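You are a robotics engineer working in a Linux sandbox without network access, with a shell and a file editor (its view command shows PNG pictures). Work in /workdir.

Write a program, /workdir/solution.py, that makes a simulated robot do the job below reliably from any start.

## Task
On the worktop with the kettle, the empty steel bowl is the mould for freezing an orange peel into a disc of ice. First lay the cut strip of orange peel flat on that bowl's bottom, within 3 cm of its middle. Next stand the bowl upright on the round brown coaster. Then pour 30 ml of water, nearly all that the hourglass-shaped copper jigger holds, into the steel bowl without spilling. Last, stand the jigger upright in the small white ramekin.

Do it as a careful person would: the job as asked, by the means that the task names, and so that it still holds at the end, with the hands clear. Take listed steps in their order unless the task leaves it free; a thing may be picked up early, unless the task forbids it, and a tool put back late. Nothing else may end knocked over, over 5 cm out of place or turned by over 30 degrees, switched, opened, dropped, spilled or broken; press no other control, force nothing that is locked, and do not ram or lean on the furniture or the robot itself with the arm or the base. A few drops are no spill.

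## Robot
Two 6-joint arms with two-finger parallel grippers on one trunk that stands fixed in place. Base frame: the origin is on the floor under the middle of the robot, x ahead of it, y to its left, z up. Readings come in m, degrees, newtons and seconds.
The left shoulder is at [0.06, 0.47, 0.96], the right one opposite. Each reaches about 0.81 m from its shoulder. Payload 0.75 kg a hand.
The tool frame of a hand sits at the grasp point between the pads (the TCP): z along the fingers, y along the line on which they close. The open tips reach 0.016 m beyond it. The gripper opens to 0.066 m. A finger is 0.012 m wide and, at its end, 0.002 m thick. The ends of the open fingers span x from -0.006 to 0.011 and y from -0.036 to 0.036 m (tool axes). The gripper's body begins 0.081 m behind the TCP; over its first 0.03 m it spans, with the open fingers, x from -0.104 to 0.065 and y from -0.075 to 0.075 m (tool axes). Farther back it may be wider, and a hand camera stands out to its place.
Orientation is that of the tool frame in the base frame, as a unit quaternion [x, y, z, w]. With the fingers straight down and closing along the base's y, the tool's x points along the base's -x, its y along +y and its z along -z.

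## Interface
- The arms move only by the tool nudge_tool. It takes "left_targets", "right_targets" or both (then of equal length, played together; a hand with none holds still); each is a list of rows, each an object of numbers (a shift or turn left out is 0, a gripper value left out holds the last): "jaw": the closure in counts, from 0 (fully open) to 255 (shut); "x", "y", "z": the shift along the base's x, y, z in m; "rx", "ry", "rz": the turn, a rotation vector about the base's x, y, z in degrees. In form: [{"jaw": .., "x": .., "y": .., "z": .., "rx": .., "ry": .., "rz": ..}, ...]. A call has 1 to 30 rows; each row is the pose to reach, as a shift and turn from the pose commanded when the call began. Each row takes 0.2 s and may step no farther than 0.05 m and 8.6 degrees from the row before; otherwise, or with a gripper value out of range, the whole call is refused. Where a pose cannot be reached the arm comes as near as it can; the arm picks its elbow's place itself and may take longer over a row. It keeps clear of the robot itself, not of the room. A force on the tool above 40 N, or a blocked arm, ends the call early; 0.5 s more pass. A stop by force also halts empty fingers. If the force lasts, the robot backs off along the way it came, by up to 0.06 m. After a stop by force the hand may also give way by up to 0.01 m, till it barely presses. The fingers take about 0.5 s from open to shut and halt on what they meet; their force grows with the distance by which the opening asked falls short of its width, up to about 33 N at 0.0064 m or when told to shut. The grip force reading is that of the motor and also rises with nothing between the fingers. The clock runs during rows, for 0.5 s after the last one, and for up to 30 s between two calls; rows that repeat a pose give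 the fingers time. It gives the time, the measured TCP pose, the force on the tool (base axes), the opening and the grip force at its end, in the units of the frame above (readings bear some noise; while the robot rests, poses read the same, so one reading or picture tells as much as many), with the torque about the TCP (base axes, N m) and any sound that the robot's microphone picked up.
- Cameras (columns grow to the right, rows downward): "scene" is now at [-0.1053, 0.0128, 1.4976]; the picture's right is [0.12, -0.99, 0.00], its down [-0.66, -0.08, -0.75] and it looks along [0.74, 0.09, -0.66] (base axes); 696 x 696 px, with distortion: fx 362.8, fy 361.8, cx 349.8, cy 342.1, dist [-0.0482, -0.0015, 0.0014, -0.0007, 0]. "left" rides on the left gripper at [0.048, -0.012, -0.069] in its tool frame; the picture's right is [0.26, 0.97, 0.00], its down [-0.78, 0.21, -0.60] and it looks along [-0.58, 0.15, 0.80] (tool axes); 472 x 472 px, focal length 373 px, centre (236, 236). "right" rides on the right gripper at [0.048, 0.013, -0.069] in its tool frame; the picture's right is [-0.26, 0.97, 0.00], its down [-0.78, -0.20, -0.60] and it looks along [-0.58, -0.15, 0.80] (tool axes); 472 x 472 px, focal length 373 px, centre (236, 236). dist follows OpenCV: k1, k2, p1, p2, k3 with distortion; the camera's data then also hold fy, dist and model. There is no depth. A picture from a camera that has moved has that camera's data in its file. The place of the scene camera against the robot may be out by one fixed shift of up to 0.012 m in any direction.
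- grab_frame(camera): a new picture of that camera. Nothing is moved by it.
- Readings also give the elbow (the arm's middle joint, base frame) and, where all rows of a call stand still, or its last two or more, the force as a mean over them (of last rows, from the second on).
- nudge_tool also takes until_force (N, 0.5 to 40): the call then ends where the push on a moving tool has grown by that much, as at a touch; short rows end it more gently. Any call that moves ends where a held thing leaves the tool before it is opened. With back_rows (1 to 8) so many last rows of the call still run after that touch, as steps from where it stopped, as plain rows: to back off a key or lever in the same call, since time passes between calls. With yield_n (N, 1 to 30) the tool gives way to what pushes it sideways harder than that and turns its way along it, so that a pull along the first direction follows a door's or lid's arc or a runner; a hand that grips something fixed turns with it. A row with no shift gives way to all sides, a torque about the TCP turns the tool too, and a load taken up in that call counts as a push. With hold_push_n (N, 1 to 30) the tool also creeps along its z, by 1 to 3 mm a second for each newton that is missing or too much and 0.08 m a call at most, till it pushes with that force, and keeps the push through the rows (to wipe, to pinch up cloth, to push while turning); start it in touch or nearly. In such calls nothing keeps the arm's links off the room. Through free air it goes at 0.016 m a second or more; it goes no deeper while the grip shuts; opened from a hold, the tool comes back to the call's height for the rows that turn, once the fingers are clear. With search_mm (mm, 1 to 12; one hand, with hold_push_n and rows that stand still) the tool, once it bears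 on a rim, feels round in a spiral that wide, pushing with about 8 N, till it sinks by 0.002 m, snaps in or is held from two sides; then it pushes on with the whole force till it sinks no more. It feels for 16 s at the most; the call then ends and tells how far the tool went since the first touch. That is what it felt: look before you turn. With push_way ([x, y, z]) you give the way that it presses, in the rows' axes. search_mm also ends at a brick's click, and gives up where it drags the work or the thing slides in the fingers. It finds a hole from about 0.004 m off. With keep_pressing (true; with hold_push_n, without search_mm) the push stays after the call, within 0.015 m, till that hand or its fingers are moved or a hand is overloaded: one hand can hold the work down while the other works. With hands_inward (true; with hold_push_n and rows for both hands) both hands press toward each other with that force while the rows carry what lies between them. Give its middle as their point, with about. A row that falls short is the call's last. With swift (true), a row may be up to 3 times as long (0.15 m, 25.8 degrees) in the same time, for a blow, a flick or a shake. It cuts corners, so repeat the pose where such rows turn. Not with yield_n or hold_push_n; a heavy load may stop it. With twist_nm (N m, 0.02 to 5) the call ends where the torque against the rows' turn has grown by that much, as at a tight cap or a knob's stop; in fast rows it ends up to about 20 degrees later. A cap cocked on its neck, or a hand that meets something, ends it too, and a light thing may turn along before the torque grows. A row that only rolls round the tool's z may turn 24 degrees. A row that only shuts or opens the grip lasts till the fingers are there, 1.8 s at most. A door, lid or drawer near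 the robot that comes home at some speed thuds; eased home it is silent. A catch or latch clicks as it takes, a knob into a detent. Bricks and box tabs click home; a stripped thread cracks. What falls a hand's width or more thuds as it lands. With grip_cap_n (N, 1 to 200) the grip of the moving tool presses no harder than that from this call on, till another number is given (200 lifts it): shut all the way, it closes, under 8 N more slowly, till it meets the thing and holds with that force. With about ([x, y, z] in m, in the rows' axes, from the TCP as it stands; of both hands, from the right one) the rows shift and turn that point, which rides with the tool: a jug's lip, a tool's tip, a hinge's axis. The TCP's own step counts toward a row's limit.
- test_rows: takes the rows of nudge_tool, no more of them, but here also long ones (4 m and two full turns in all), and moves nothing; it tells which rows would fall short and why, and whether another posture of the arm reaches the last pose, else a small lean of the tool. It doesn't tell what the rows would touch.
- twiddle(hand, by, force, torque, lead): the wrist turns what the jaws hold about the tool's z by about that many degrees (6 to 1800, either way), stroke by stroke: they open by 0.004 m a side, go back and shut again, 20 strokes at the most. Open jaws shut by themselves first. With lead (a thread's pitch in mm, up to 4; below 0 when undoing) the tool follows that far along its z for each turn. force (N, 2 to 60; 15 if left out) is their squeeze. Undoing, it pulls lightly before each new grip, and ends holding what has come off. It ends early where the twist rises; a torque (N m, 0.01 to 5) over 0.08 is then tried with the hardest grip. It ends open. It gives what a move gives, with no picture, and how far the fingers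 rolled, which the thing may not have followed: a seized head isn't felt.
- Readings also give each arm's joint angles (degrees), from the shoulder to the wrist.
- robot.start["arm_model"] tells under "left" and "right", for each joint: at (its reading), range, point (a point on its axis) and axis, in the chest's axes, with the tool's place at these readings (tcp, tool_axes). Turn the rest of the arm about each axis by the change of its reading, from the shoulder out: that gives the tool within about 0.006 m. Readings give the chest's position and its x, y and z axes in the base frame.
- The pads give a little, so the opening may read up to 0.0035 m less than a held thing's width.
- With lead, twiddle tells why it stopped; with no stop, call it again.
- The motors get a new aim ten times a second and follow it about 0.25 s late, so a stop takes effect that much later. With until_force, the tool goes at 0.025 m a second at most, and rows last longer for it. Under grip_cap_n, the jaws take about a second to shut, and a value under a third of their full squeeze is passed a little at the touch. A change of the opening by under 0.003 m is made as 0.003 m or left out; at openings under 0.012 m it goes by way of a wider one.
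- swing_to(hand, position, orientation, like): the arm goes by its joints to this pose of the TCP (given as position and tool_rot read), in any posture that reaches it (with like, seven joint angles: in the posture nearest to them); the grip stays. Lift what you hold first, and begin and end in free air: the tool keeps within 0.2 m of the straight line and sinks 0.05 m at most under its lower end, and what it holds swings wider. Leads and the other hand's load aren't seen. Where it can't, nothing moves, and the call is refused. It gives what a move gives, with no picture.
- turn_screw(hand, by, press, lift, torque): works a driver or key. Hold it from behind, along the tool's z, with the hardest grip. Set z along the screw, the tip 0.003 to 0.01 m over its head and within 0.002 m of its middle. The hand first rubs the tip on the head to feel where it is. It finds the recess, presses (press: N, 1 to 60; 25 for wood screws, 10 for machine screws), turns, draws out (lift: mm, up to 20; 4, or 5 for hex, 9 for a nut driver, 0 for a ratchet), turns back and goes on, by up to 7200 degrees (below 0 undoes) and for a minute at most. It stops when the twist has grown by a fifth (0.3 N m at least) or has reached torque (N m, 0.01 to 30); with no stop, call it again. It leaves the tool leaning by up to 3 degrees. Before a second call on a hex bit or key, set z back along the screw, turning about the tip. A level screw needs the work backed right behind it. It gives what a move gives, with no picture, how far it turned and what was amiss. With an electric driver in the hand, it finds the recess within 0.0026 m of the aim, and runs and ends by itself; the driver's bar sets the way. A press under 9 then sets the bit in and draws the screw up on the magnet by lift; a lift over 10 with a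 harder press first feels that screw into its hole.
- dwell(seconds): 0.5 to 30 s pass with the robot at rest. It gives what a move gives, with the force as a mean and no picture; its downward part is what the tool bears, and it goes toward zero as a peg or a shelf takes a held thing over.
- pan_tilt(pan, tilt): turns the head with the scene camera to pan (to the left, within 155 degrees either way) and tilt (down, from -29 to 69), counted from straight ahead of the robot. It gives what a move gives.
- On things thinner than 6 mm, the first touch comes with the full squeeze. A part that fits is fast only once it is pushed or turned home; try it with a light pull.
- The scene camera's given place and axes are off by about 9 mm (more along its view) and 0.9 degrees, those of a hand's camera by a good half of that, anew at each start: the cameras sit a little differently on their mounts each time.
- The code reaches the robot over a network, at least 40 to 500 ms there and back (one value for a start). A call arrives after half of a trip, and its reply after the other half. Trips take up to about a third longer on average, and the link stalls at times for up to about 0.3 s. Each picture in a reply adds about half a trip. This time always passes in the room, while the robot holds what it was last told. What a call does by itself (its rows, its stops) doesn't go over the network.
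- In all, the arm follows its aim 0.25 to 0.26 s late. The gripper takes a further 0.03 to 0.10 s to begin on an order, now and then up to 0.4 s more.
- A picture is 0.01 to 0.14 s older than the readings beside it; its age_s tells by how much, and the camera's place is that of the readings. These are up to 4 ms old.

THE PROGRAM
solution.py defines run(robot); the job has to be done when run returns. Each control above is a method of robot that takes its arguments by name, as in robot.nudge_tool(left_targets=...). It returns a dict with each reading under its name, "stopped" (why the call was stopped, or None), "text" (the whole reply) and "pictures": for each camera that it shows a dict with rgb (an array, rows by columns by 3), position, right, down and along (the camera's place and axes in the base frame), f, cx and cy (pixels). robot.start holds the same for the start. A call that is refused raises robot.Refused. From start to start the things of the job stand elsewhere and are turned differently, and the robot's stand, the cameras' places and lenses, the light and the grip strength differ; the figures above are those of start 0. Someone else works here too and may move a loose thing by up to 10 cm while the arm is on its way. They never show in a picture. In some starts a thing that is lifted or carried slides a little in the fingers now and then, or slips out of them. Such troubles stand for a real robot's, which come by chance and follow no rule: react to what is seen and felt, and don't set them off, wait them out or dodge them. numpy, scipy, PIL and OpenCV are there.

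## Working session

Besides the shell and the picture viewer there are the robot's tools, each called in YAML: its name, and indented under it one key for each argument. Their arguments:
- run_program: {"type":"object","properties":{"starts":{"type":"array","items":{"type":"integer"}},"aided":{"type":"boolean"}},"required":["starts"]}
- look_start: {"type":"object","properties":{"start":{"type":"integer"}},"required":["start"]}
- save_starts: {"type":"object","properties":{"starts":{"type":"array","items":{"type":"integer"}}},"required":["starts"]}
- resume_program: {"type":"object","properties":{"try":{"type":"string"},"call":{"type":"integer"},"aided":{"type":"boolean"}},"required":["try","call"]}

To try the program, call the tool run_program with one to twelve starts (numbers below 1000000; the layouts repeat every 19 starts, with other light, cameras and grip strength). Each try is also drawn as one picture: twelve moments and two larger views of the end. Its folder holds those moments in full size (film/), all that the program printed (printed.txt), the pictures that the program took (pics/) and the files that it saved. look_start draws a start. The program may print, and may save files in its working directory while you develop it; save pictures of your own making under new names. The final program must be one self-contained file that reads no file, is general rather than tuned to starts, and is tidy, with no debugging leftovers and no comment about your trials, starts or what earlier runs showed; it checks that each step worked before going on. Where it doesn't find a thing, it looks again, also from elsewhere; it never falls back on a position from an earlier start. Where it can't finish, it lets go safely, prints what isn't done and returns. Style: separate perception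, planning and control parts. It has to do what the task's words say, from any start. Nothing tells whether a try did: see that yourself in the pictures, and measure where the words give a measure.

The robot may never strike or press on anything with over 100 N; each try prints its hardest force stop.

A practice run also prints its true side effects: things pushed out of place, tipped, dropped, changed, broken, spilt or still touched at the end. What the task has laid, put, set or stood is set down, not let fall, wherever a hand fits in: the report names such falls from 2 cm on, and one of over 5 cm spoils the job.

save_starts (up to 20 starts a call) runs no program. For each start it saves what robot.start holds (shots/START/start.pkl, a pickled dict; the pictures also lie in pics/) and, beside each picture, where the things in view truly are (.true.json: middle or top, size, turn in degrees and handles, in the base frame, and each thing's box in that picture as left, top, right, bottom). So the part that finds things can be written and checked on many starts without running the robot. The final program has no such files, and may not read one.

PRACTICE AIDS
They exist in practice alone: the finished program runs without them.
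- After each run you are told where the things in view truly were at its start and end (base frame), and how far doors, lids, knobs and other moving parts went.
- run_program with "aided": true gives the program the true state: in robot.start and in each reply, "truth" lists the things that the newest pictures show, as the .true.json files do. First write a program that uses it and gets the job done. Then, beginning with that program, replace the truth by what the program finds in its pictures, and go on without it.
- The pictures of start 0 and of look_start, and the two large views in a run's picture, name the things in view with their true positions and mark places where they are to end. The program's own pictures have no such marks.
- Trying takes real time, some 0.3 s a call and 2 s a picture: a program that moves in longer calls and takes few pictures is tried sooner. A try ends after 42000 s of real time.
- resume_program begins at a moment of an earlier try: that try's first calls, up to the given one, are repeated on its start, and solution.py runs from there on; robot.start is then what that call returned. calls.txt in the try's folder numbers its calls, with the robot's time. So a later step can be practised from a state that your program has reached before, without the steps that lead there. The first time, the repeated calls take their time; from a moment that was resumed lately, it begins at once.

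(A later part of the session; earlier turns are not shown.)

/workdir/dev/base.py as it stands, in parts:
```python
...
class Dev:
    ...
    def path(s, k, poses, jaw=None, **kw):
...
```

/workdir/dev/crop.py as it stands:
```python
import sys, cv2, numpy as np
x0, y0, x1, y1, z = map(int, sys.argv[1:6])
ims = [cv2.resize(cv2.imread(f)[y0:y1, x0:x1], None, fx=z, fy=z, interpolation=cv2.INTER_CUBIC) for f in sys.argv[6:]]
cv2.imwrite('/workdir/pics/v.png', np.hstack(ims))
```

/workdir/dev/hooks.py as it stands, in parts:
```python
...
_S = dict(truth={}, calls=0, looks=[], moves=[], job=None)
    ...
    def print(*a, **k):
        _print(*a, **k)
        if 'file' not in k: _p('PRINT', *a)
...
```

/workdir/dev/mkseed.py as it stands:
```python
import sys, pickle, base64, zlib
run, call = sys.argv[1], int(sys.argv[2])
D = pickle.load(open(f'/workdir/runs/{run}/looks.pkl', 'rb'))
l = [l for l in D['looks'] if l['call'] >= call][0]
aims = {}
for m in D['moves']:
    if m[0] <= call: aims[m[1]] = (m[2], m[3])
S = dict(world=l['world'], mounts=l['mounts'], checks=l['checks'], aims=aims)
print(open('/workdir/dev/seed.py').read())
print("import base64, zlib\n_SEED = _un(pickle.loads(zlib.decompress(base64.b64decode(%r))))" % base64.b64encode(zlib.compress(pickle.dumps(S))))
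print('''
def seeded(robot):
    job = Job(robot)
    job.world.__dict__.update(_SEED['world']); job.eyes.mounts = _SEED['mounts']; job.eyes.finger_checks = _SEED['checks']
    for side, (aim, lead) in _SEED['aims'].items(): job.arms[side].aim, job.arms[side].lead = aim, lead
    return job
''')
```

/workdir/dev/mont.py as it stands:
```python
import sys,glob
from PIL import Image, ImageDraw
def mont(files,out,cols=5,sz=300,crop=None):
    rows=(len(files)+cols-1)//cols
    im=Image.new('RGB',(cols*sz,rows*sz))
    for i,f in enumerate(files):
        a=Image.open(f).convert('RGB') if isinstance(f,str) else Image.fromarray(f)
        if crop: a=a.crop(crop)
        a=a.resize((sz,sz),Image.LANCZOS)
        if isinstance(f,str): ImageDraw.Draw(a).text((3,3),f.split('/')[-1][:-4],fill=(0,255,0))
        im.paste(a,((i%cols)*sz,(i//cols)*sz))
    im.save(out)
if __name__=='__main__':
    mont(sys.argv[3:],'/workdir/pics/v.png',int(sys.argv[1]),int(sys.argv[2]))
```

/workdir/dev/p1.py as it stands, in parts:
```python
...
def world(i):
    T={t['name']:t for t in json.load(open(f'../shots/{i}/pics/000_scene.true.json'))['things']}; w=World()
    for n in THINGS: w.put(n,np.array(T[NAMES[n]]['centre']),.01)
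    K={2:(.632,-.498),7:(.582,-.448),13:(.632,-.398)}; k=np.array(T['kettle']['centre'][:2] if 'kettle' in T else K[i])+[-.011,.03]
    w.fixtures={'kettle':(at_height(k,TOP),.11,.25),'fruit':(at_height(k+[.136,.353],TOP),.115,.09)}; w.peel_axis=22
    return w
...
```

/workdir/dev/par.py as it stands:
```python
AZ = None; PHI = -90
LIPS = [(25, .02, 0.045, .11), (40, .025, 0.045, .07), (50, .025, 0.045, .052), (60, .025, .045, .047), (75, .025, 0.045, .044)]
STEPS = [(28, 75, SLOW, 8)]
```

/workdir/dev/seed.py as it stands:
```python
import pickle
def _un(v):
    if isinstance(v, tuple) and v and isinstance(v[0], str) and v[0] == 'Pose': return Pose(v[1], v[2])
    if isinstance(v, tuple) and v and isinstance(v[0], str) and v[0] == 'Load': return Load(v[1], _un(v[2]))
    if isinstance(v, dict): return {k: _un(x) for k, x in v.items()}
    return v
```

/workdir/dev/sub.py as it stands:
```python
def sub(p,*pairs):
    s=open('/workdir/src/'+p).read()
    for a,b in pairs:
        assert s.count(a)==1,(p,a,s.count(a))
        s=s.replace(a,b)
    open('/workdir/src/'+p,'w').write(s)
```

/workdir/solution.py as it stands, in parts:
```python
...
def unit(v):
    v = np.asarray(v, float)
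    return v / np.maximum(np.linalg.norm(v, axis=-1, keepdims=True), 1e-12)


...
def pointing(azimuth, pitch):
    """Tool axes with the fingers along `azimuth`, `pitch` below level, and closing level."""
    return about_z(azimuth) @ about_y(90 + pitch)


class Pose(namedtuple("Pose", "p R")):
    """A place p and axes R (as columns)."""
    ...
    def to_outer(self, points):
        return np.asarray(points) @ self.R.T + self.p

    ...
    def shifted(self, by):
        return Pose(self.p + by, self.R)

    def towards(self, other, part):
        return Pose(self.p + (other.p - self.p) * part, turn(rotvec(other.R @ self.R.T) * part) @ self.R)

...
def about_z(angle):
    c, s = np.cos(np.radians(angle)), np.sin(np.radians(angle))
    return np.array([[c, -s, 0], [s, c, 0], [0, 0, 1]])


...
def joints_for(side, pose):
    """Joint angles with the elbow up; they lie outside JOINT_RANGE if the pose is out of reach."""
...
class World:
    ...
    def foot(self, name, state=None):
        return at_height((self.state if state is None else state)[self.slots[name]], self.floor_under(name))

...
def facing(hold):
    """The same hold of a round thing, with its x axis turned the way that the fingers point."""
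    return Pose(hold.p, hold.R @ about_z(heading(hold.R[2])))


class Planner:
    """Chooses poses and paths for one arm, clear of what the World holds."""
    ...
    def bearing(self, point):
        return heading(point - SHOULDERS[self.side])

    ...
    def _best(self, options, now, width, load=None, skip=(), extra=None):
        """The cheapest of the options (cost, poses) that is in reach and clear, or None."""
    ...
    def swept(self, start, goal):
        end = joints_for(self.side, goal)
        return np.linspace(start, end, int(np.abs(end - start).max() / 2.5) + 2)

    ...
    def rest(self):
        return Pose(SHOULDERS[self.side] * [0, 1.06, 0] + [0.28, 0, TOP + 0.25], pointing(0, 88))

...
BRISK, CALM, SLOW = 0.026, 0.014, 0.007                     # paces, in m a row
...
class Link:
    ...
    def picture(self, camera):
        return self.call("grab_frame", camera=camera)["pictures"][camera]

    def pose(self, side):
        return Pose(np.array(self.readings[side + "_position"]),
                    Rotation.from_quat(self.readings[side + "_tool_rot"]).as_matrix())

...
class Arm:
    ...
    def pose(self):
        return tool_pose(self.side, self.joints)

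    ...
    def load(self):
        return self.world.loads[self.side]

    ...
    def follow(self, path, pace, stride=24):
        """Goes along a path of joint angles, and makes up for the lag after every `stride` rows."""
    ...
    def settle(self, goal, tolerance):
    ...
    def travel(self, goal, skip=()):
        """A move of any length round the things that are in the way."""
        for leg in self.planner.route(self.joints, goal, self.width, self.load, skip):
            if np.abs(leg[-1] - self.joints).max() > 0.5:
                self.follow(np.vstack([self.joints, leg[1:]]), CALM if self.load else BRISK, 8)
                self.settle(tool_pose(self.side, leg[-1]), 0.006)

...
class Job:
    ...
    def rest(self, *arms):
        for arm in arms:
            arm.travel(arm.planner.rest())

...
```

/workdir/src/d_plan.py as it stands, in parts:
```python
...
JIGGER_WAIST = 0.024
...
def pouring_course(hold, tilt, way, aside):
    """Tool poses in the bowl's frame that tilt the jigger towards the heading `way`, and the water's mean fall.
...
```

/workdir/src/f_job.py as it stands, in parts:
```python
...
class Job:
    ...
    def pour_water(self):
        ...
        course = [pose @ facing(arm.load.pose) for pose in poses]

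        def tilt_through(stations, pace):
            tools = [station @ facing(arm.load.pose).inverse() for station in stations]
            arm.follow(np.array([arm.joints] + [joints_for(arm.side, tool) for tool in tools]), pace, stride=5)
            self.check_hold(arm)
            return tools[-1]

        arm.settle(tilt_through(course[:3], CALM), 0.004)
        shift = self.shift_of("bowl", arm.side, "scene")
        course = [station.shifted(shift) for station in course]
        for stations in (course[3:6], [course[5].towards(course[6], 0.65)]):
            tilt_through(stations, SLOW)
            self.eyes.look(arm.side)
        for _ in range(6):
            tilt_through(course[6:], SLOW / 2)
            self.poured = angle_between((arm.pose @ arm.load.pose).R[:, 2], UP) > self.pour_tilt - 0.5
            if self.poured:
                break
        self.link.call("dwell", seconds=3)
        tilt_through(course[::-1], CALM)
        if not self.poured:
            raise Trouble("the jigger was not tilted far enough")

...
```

```bash
cd /workdir && python3 - <<'E'
import sys; sys.path.insert(0, 'dev')
from sub import sub
sub('src/f_job.py', ("tilt_through(course[:3], CALM)", "tilt_through(course[:5], CALM)"),
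 ("for stations in (course[3:6], [course[5].towards(course[6], 0.65)]):", "for stations in (course[5:10], course[10:12]):"),
 ("tilt_through(course[6:], SLOW / 2)", "tilt_through(course[-1:], SLOW / 2)"))
E
python3 dev/mkseed.py 012_start12 143 > dev/s143.py
cat > dev/x3.py <<'E'
def run(robot):
    job = _S['job'] = seeded(robot); job.jigger_arm = job.arms['right']; job.pour_tilt = 75
    job.pour_water()
    arm = job.jigger_arm
    arm.follow(arm.planner.swept(arm.joints, arm.pose.shifted([0.0, -0.2, 0.0])), CALM); job.link.picture('scene')
E
cat src/[a-f]_*.py dev/hooks.py dev/s143.py dev/x3.py > solution.py
```

```text
Traceback (most recent call last):
  File "<stdin>", line 3, in <module>
  File "/workdir/dev/sub.py", line 2, in sub
    s=open('/workdir/src/'+p).read()
      ~~~~^^^^^^^^^^^^^^^^^^^
FileNotFoundError: [Errno 2] No such file or directory: '/workdir/src/src/f_job.py'
```

resume_program:
  try: "012_start12"
  call: 143
  aided: true

```text
start 12: the program ran to its end; ended at 241 s after 42 calls; force stops 0; side effects: jigger is still touched; picture: runs/016_start12/film.png
truly, at the start (base frame, m): orange peel middle [0.38, 0.13, 0.914]; steel cube bowl middle [0.509, 0.331, 0.938], turned 123.0 degrees; coaster middle [0.45, 0.088, 0.913], turned 53.0 degrees; tall copper jigger middle [0.367, -0.17, 0.971], turned -31.0 degrees; ramekin middle [0.573, -0.107, 0.933], turned 0.0 degrees; kettle switch middle [0.549, -0.453, 0.948], turned to 0.0 degrees (shut 0.0, open 14.0); kettle lid middle [0.623, -0.371, 1.125], turned to -0.0 degrees (shut 0.0, open 82.0); kettle middle [0.632, -0.398, 1.024], turned -70.0 degrees; kettle base middle [0.621, -0.368, 0.921], turned -70.0 degrees
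truly, at the end (base frame, m): orange peel middle [0.438, 0.087, 0.924]; steel cube bowl middle [0.441, 0.081, 0.944], turned 96.0 degrees; coaster middle [0.45, 0.088, 0.913], turned 53.0 degrees; tall copper jigger middle [0.369, -0.13, 1.049], turned -9.0 degrees; ramekin middle [0.573, -0.107, 0.933], turned 0.0 degrees; kettle lid middle [0.623, -0.371, 1.125], turned to -0.0 degrees (shut 0.0, open 82.0); kettle base middle [0.621, -0.368, 0.921], turned -70.0 degrees; kettle middle [0.632, -0.398, 1.024], turned -70.0 degrees; orange middle [0.711, 0.003, 0.953]; orange middle [0.756, -0.061, 0.953]; top sink run drawer middle [0.524, 0.155, 0.787], slid to 0.0 (shut 0.0, open 0.475); white fruit bowl middle [0.757, -0.015, 0.934], turned -90.0 degrees
truly, parts that move: kettle switch turns from 0 (shut) to 14 (open) degrees: 0 at the start, 0 to 0 on the way, 0 at the end; kettle lid turns from 0 (shut) to 82 (open) degrees: -0 at the start, -0 to -0 on the way, -0 at the end; top sink run drawer slides from 0 (shut) to 475 (open) mm: 0 at the start, 0 to 0 on the way, 0 at the end; second sink run drawer slides from 0 (shut) to 475 (open) mm: 0 at the start, 0 to 0 on the way, 0 at the end
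```

```bash
cd /workdir && cat runs/016_start12/dev.txt | cut -c1-200; python3 dev/crop.py 180 240 440 440 3 $(ls runs/015_start12/pics/*_scene.png | tail -1) $(ls runs/016_start12/pics/*_scene.png | tail -1)
```

```text
[0 176s] >> pour_water
[5 186s]    travel right [0.372 0.067 1.039] err (-1 2 2) q [ 66.  24.  75. -32.  35.  41.]
[6 186s] look scene ('bowl',) b(3 -5) | held tilt 0.4 true 0 err (6 -7 4) | b:0.49/0.97/0.36
[7 186s] look right ('bowl',) b(3 -4) | d(-3 2 -2)(-0.2 0.1 0.3) je(-0.0 0.1 0.2 -1.9 0.9 -4.8) | held tilt 1.6 true 0 err (3 -5 2) | bW:0.40/0.95/0.22
[10 189s] look right ('bowl',)  | d(0 -0 0)(-0.0 -0.1 0.0) je(-0.0 0.1 0.1 -2.0 0.9 -4.7) | held tilt 10.8 true 11 err (4 -5 2) | b:0.33/1.00/0.14 bW:0.25/0.83/0.17 c:-
[11 189s] look scene ('bowl',) b(3 -4) | held tilt 10.8 true 11 err (4 -4 2) | b:0.53/0.97/0.38
[16 197s] look right ()  | d(1 0 1)(-0.0 -0.4 0.2) je(-0.1 0.0 0.1 -2.2 0.8 -5.0) | held tilt 30.2 true 32 err (4 -4 2) | c:-
[18 199s] look right ()  | d(0 0 0)(0.0 0.0 0.0) je(-0.1 0.0 0.1 -2.2 0.8 -4.9) | held tilt 35.5 true 37 err (5 -5 2) | c:-
```

View /workdir/pics/v.png

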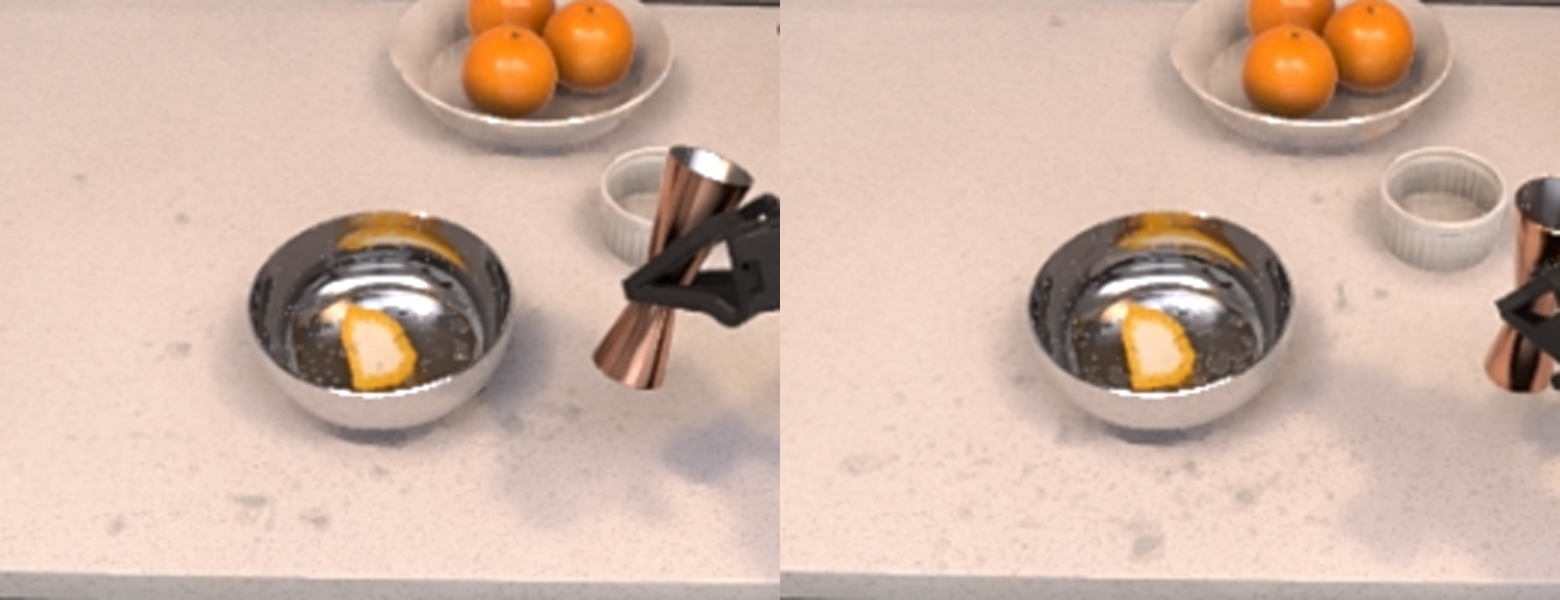

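```bash
cd /workdir && python3 - <<'E'
import sys; sys.path.insert(0, 'dev')
from sub import sub
sub('f_job.py', ("tilt_through(course[:3], CALM)", "tilt_through(course[:5], CALM)"),
 ("for stations in (course[3:6], [course[5].towards(course[6], 0.65)]):", "for stations in (course[5:10], course[10:12]):"),
 ("tilt_through(course[6:], SLOW / 2)", "tilt_through(course[-1:], SLOW / 2)"))
E
cat > dev/wet.py <<'E'
import sys, cv2, glob, numpy as np
def wet(ref, img):
    a, b = (np.log(cv2.GaussianBlur(cv2.imread(f, 0).astype(np.float32), (0, 0), 1.0) + 5) for f in (ref, img))
    D = a - b
    D -= cv2.medianBlur(np.clip(128 + 400 * D, 0, 255).astype(np.uint8), 21).astype(np.float32) / 400 - 128 / 400
    ok = np.zeros(D.shape, np.uint8); ok[262:425, 160:400] = 1
    bright = (np.minimum(a, b) > np.log(140)).astype(np.uint8)
    ok &= cv2.erode(bright, np.ones((7, 7), np.uint8))
    cv2.ellipse(ok, (307, 347), (50, 44), 0, 0, 360, 0, -1)
    W = np.where(ok & (D > 0.022), D, 0)
    return W.sum(), np.clip(W * 2500, 0, 255).astype(np.uint8)[240:440, 150:410]
ims = []
for r in sys.argv[1:]:
    f = sorted(glob.glob(f'/workdir/runs/{r}*/pics/*_scene.png'))[-1]
    s, im = wet('/workdir/runs/012_start12/pics/131_scene.png', f); print(r, round(float(s), 1)); ims.append(im)
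cv2.imwrite('/workdir/pics/v.png', cv2.resize(np.hstack(ims), None, fx=1.6, fy=1.6))
E
python3 dev/wet.py 012 015 016
cat > dev/x3.py <<'E'
def _pour(self, load, now, tilt):
    bowl, hold, options = self.world.foot("bowl"), facing(load.pose), []
    course, fall = pouring_course(hold, tilt, WAY, ASIDE); print('fall', fall)
    for swing in range(-96, 97, 12):
        frame = Pose(bowl, about_z(self.bearing(bowl) + swing))
        options.append((abs(swing) / 40, [frame @ tool for tool in course]))
    return self._best(options, now, JIGGER_WAIST, load, ("bowl",))
Planner.pour = _pour
def run(robot):
    job = _S['job'] = seeded(robot); job.jigger_arm = job.arms['right']; job.pour_tilt = 75
    job.pour_water()
    arm = job.jigger_arm
    arm.travel(Pose(np.array([0.4, -0.3, 1.1]), pointing(20, 33))); job.link.picture('scene')
E
echo "WAY, ASIDE, LIP_RADIUS = -60, -15, 0.063" > dev/par.py
cat src/[a-f]_*.py dev/hooks.py dev/s143.py dev/par.py dev/x3.py > solution.py
```

```text
012 198.7
015 38.3
016 54.4
```

resume_program:
  try: "012_start12"
  call: 143
  aided: true

```text
start 12: the program ran to its end; ended at 238 s after 41 calls; force stops 0; side effects: jigger is still touched; something was spilt; picture: runs/017_start12/film.png
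truly, at the start (base frame, m): orange peel middle [0.38, 0.13, 0.914]; steel cube bowl middle [0.509, 0.331, 0.938], turned 123.0 degrees; coaster middle [0.45, 0.088, 0.913], turned 53.0 degrees; tall copper jigger middle [0.367, -0.17, 0.971], turned -31.0 degrees; ramekin middle [0.573, -0.107, 0.933], turned 0.0 degrees; kettle switch middle [0.549, -0.453, 0.948], turned to 0.0 degrees (shut 0.0, open 14.0); kettle lid middle [0.623, -0.371, 1.125], turned to -0.0 degrees (shut 0.0, open 82.0); kettle middle [0.632, -0.398, 1.024], turned -70.0 degrees; kettle base middle [0.621, -0.368, 0.921], turned -70.0 degrees
truly, at the end (base frame, m): orange peel middle [0.438, 0.087, 0.924]; steel cube bowl middle [0.441, 0.081, 0.944], turned 96.0 degrees; tall copper jigger middle [0.398, -0.296, 1.106], turned -31.0 degrees; ramekin middle [0.573, -0.107, 0.933], turned 0.0 degrees; kettle lid middle [0.623, -0.371, 1.125], turned to -0.0 degrees (shut 0.0, open 82.0); kettle middle [0.632, -0.398, 1.024], turned -70.0 degrees; kettle base middle [0.621, -0.368, 0.921], turned -70.0 degrees
truly, parts that move: kettle switch turns from 0 (shut) to 14 (open) degrees: 0 at the start, 0 to 0 on the way, 0 at the end; kettle lid turns from 0 (shut) to 82 (open) degrees: -0 at the start, -0 to -0 on the way, -0 at the end; top sink run drawer slides from 0 (shut) to 475 (open) mm: 0 at the start, 0 to 0 on the way, 0 at the end; second sink run drawer slides from 0 (shut) to 475 (open) mm: 0 at the start, 0 to 0 on the way, 0 at the end
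fall 0.08364252210717184
fall 0.08364252210717185
```

```bash
cd /workdir && python3 dev/wet.py 012 015 016 017; cut -c1-200 runs/017*/dev.txt
```

```text
012 198.7
015 38.3
016 54.4
017 50.3
[0 176s] >> pour_water
[5 186s]    travel right [0.361 0.069 1.039] err (-0 2 3) q [ 63.  22.  79. -14.  28.  17.]
[6 186s] look scene ('bowl',) b(3 -5) | held tilt 0.6 true 0 err (7 -7 4) | b:0.50/0.96/0.36
[7 186s] look right ('bowl',)  | d(-1 0 -1)(-0.2 0.0 0.1) je(-0.3 -0.1 0.2 -2.0 1.0 -4.9) | held tilt 2.3 true 0 err (5 -6 3) | bW:0.37/1.00/0.14 c:-
[11 191s] look right ('bowl',)  | d(0 0 0)(0.0 0.0 0.0) je(-0.3 -0.1 0.2 -2.0 0.9 -4.8) | held tilt 25.9 true 27 err (7 -6 4) | bW:- c:-
[12 191s] look scene ('bowl',) b(3 -5) | held tilt 25.9 true 27 err (7 -6 4) | b:0.55/0.98/0.41
[19 201s] look right ()  | d(-2 -0 -1)(-0.3 0.3 0.4) je(-0.2 -0.1 0.2 -2.1 1.4 -4.7) | held tilt 56.7 true 58 err (5 -5 2) | 
[23 206s] look right ()  | d(1 0 1)(0.2 -0.1 -0.0) je(-0.2 -0.1 0.2 -2.0 1.2 -4.8) | held tilt 68.4 true 70 err (7 -5 3) | 
[40 237s]    travel right [ 0.4 -0.3  1.1] err (-1 -1 2) q [ 32. -27. 126. -23.  26.  27.]
```

```bash
cd /workdir && python3 dev/wet.py 012 015 016 017 >/dev/null; cp pics/v.png pics/w.png; python3 dev/crop.py 180 240 440 440 3 runs/012_start12/pics/131_scene.png $(ls runs/017_start12/pics/*_scene.png | tail -1); python3 - <<'E'
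import cv2, numpy as np
a, b = cv2.imread('/workdir/pics/v.png'), cv2.imread('/workdir/pics/w.png')
b = cv2.resize(b, (a.shape[1], int(b.shape[0] * a.shape[1] / b.shape[1])))
cv2.imwrite('/workdir/pics/v.png', np.vstack([a, b]))
E
ls runs/017_start12/film runs/017_start12/pics
```

```text
runs/017_start12/film:
00_176s.png
01_186s.png
02_186s.png
03_186s.png
04_192s.png
05_203s.png
06_203s.png
07_215s.png
08_226s.png
09_238s.png
10_238s.png
11_238s.png

runs/017_start12/pics:
172_right.json
172_right.png
179_scene.json
179_scene.png
180_right.json
180_right.png
184_right.json
184_right.png
185_scene.json
185_scene.png
192_right.json
192_right.png
197_right.json
197_right.png
217_scene.json
217_scene.png
```

View /workdir/pics/v.png

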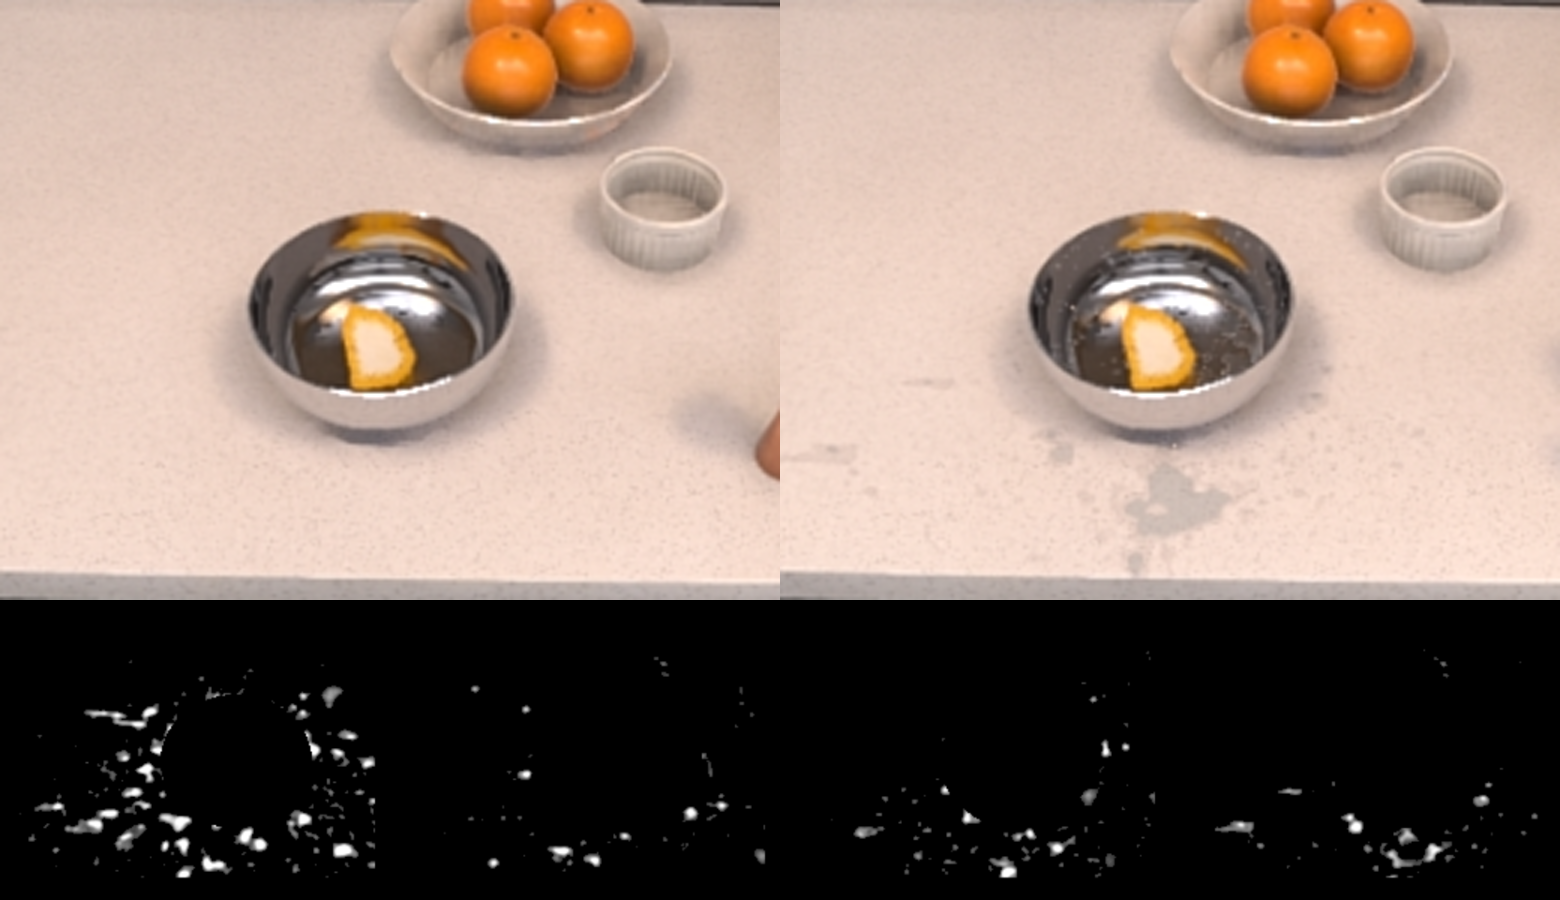

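```bash
cd /workdir && cat > dev/x4.py <<'E'
def run(robot):
    job = _S['job'] = seeded(robot); arm, left = job.arms['right'], job.arms['left']
    b = job.world.foot('bowl'); hold = facing(arm.load.pose)
    course, fall = pouring_course(hold, 75, WAY, ASIDE)
    frame = Pose(b, about_z(AZ)); poses = [frame @ t for t in course]
    mount = job.eyes.mounts['left']; R = pointing(-72, 56)
    left.travel(Pose(b + [-0.04, 0, 0.06] - R @ mount.to_outer(unit([0, -0.2, 1]) * 0.27), R))
    arm.travel(poses[0])
    def go(ps, pace, stride=24): arm.follow(np.array([arm.joints] + [joints_for('right', p) for p in ps]), pace, stride)
    go(poses[:6], CALM, 5); arm.settle(poses[5], 0.003); job.link.picture('left')
    for k in range(6, 13):
        go(poses[k:k + 1], PACE); job.link.picture('left'); job.link.picture('left')
    robot.dwell(seconds=2); job.link.picture('left')
    go(poses[::-1], CALM); job.link.picture('left'); job.rest(left)
    arm.travel(Pose(np.array([0.4, -0.3, 1.1]), pointing(20, 33))); job.link.picture('scene')
E
echo "WAY, ASIDE, LIP_RADIUS, AZ, PACE = -60, -15, 0.045, 56, SLOW" > dev/par.py
cat src/[a-f]_*.py dev/hooks.py dev/s143.py dev/par.py dev/x4.py > solution.py; grep -n "pour\|tilt" runs/009_start12/solution.py | head -30
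```

```text
76:        t = d.truth[n]; print('   TRUE', n, t['centre'], t.get('tilt'), t.get('foot_top_z'), t.get('top_z'), t.get('corners'), {k: v for k, v in t.items() if k not in ('name', 'centre', 'tilt', 'foot_top_z', 'top_z', 'corners', 'size', 'yaw')})
104:    def tilt(b):
107:    tilt(TILT - 8); d.grab('scene')
108:    tilt(a + TILT - d.truth[J]['tilt']); tr(d, J)
110:    tilt(0)
```

resume_program:
  try: "012_start12"
  call: 143

```text
start 12: the program ran to its end; ended at 242 s after 48 calls; force stops 0; side effects: jigger is still touched; something was spilt; picture: runs/018_start12/film.png
truly, at the start (base frame, m): orange peel middle [0.38, 0.13, 0.914]; steel cube bowl middle [0.509, 0.331, 0.938], turned 123.0 degrees; coaster middle [0.45, 0.088, 0.913], turned 53.0 degrees; tall copper jigger middle [0.367, -0.17, 0.971], turned -31.0 degrees; ramekin middle [0.573, -0.107, 0.933], turned 0.0 degrees; kettle switch middle [0.549, -0.453, 0.948], turned to 0.0 degrees (shut 0.0, open 14.0); kettle lid middle [0.623, -0.371, 1.125], turned to -0.0 degrees (shut 0.0, open 82.0); kettle middle [0.632, -0.398, 1.024], turned -70.0 degrees; kettle base middle [0.621, -0.368, 0.921], turned -70.0 degrees
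truly, at the end (base frame, m): orange peel middle [0.438, 0.087, 0.924]; steel cube bowl middle [0.441, 0.081, 0.944], turned 96.0 degrees; tall copper jigger middle [0.397, -0.294, 1.099], turned -31.0 degrees; ramekin middle [0.573, -0.107, 0.933], turned 0.0 degrees; kettle lid middle [0.623, -0.371, 1.125], turned to -0.0 degrees (shut 0.0, open 82.0); kettle middle [0.632, -0.398, 1.024], turned -70.0 degrees; kettle base middle [0.621, -0.368, 0.921], turned -70.0 degrees; orange middle [0.756, -0.061, 0.953]
truly, parts that move: kettle switch turns from 0 (shut) to 14 (open) degrees: 0 at the start, 0 to 0 on the way, 0 at the end; kettle lid turns from 0 (shut) to 82 (open) degrees: -0 at the start, -0 to -0 on the way, -0 at the end; top sink run drawer slides from 0 (shut) to 475 (open) mm: 0 at the start, 0 to 0 on the way, 0 at the end; second sink run drawer slides from 0 (shut) to 475 (open) mm: 0 at the start, 0 to 0 on the way, 0 at the end
```

```bash
cd /workdir && python3 dev/wet.py 018; python3 dev/mont.py 4 420 $(ls runs/018_start12/pics/*_left.png | head -16)
```

```text
018 61.3
```

View /workdir/pics/v.png

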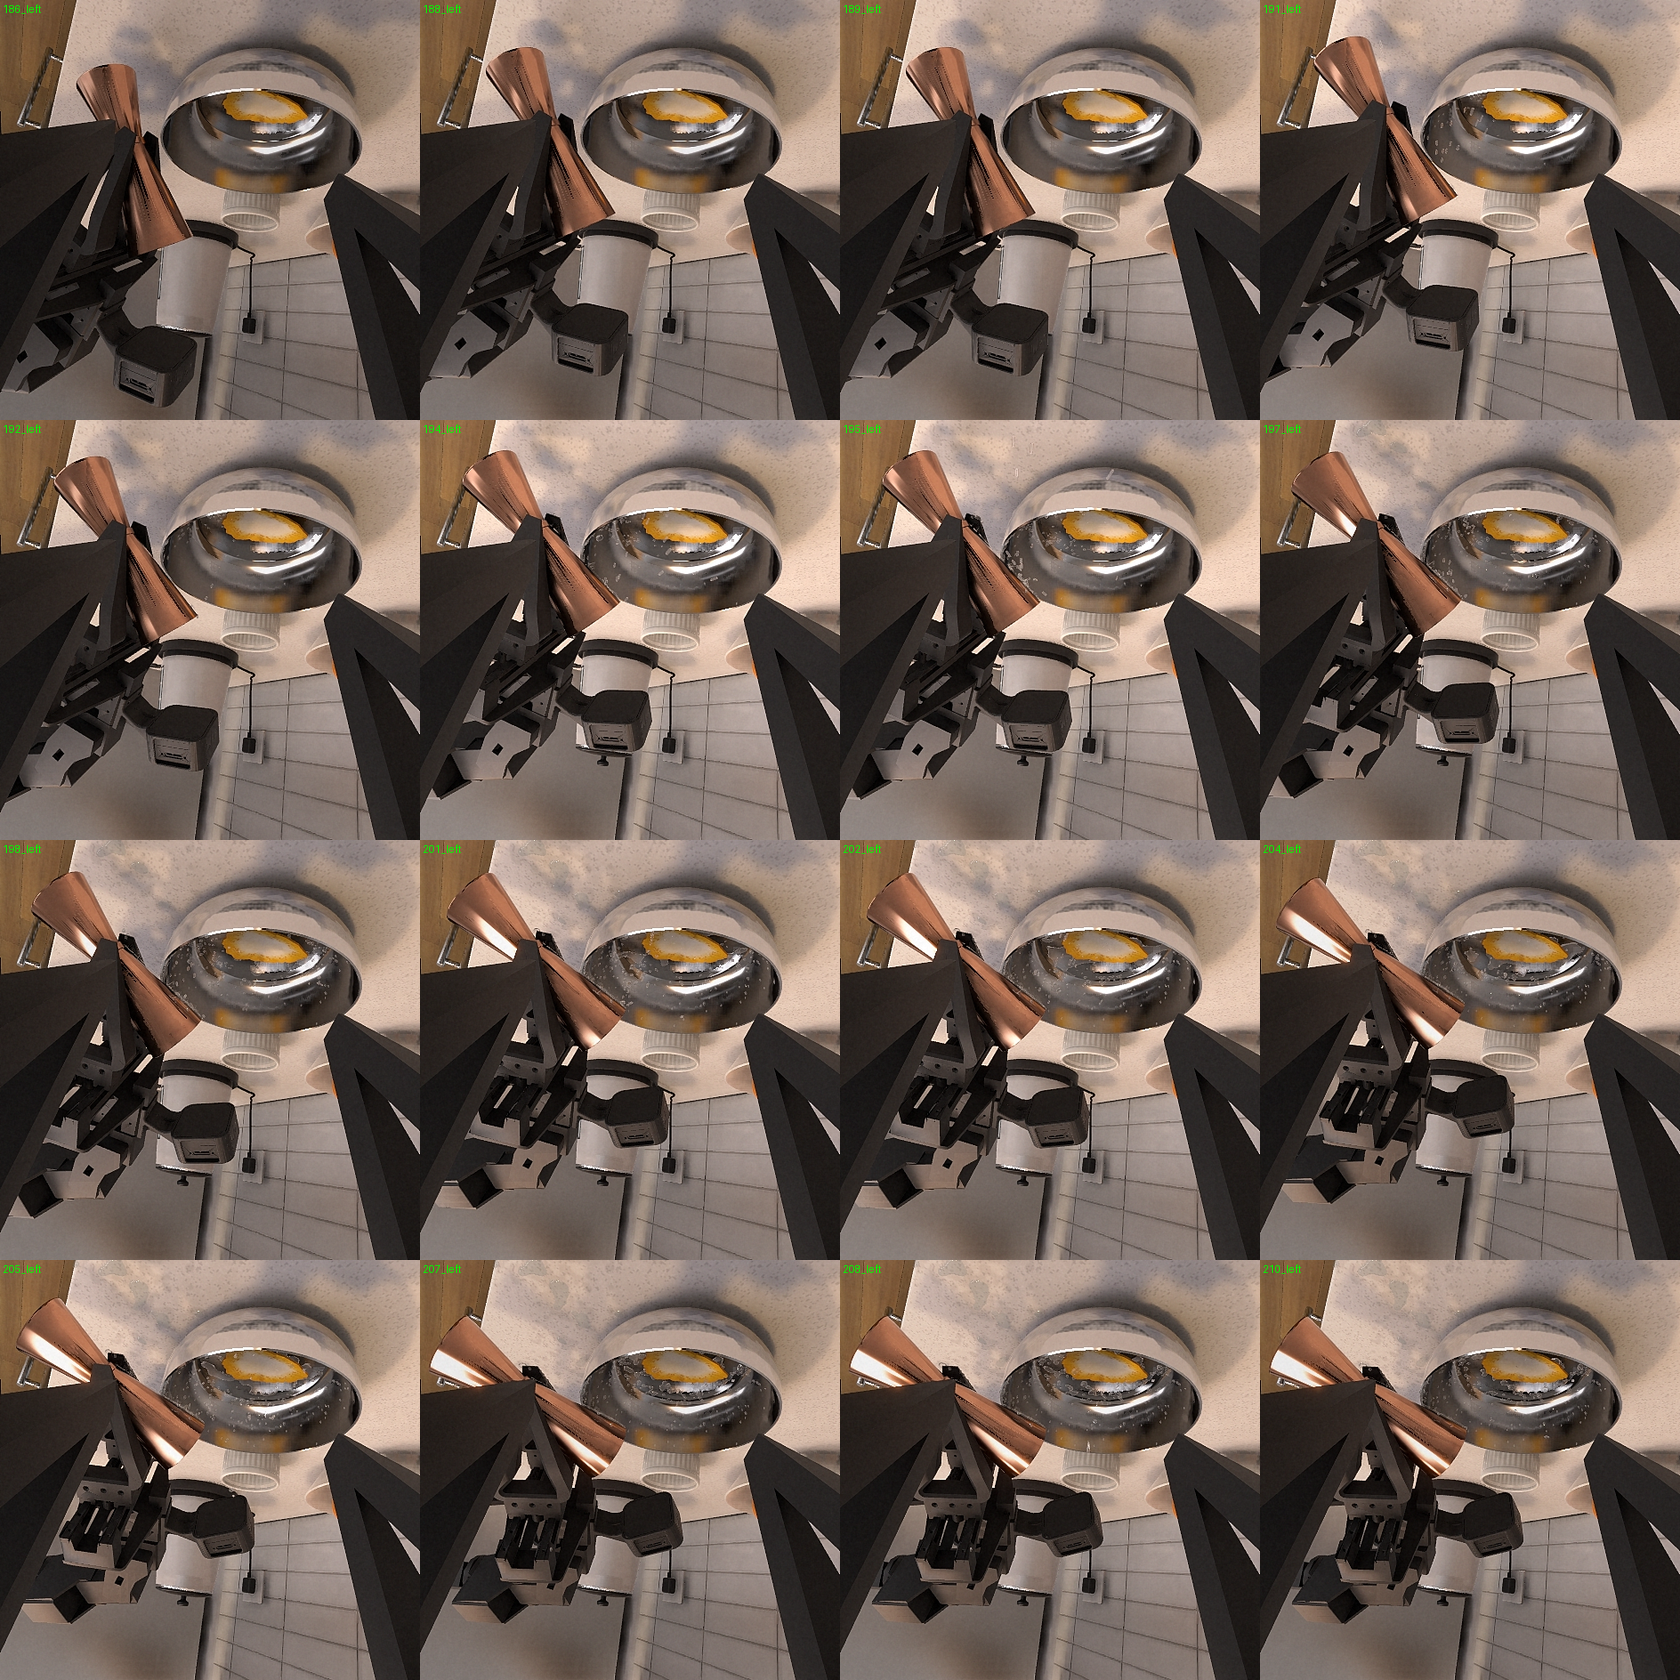

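```bash
cd /workdir && python3 - <<'E'
import cv2, numpy as np
ims = []
for n in (191, 194, 195, 201, 204, 208):
    im = cv2.imread(f'runs/018_start12/pics/{n}_left.png')[10:270, 90:350]
    im = cv2.resize(cv2.rotate(im, cv2.ROTATE_180), None, fx=2.3, fy=2.3, interpolation=cv2.INTER_CUBIC)
    ims.append((255 * (im / 255) ** 0.75).astype(np.uint8))
cv2.imwrite('pics/v.png', np.vstack([np.hstack(ims[:3]), np.hstack(ims[3:])]))
E
sed -n 70,125p runs/009_start12/solution.py | cut -c1-220; cat runs/009_start12/printed.txt | cut -c1-200 | tail -20
```

```text
    for i in range(n):
        pm, Rm = d.pose(k); pc, Rc = d.cmd[k]
        d.move(k, pc + (p - pm), R @ Rm.T @ Rc, hold=1)
        print('  settle', ((d.pose(k)[0] - p) * 1000).round(1), Rot.from_matrix(d.pose(k)[1] @ R.T).as_rotvec(degrees=True).round(1))
def tr(d, *names):
    for n in names:
        t = d.truth[n]; print('   TRUE', n, t['centre'], t.get('tilt'), t.get('foot_top_z'), t.get('top_z'), t.get('corners'), {k: v for k, v in t.items() if k not in ('name', 'centre', 'tilt', 'foot_top_z', 'top_z', 'co
def creep(d, k, p, R, parts=(0.5, 0.85, 1.0), step=0.012):
    p0 = d.pose(k)[0]; p = np.array(p, float)
    for i, t in enumerate(parts):
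        w = p0 + (p - p0) * t
        pm, Rm = d.pose(k); pc, Rc = d.cmd[k]
        if i == 0: d.move(k, w, R, step=step, hold=0)
        else: d.move(k, pc + (w - pm), R @ Rm.T @ Rc, step=step, hold=0)
def touch(d, k, zmin, step=0.003):
    lag0 = d.pose(k)[0][2] - d.cmd[k][0][2]
    while d.pose(k)[0][2] > zmin:
        d.move(k, d.cmd[k][0] - [0, 0, step], hold=0)
        lag = d.pose(k)[0][2] - d.cmd[k][0][2]
        print('   touch z %.4f lag %.1f F %s' % (d.pose(k)[0][2], lag * 1000, d.r[k + '_ft_force']))
        if lag - lag0 > 0.004: return d.pose(k)[0][2]
def jmove(d, k, p, R, **kw):
    q0, q1 = ik(k, *d.cmd[k]), ik(k, p, R)
    n = int(np.ceil(max(np.abs(q1 - q0).max() / 4, 1)))
    d.path(k, [fk(k, q0 + (q1 - q0) * t) for t in np.arange(1, n + 1) / n], **kw)
def fk(side, q):
    q = np.radians(q); A = Rot.from_euler('z', q[0])
    U = A * Rot.from_euler('y', q[1] + OFF); F = A * Rot.from_euler('y', q[1] + q[2]); T = F * Rot.from_euler('ZYZ', q[3:])
    return SH[side] + U.apply([0, 0, L1]) + F.apply([0, 0, L2]) + T.apply([0, 0, L3]), T.as_matrix()
def run(robot):
    d = Dev(robot); k = 'right'; J = 'tall copper jigger'
    p, R = d.cmd[k]; ax = R[:, 2] * [1, 1, 0]; ax /= np.linalg.norm(ax)
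    s = -1 if ik(k, p, R)[5] > 0 else 1
    a = 0
    def tilt(b):
        nonlocal a
        d.path(k, [(p, Rot.from_rotvec(ax * s * x, degrees=True).as_matrix() @ R) for x in np.linspace(a, b, int(abs(b - a) / 2) + 2)[1:]]); a = b
    tilt(TILT - 8); d.grab('scene')
    tilt(a + TILT - d.truth[J]['tilt']); tr(d, J)
    d.upd(robot.dwell(seconds=3)); d.grab('scene'); tr(d, J)
    tilt(0)
TILT = 79
   TRUE tall copper jigger [0.362, -0.156, 1.08] 79 [1.039, 1.122] None None {}
   TRUE tall copper jigger [0.362, -0.156, 1.079] 80 [1.038, 1.121] None None {}
```

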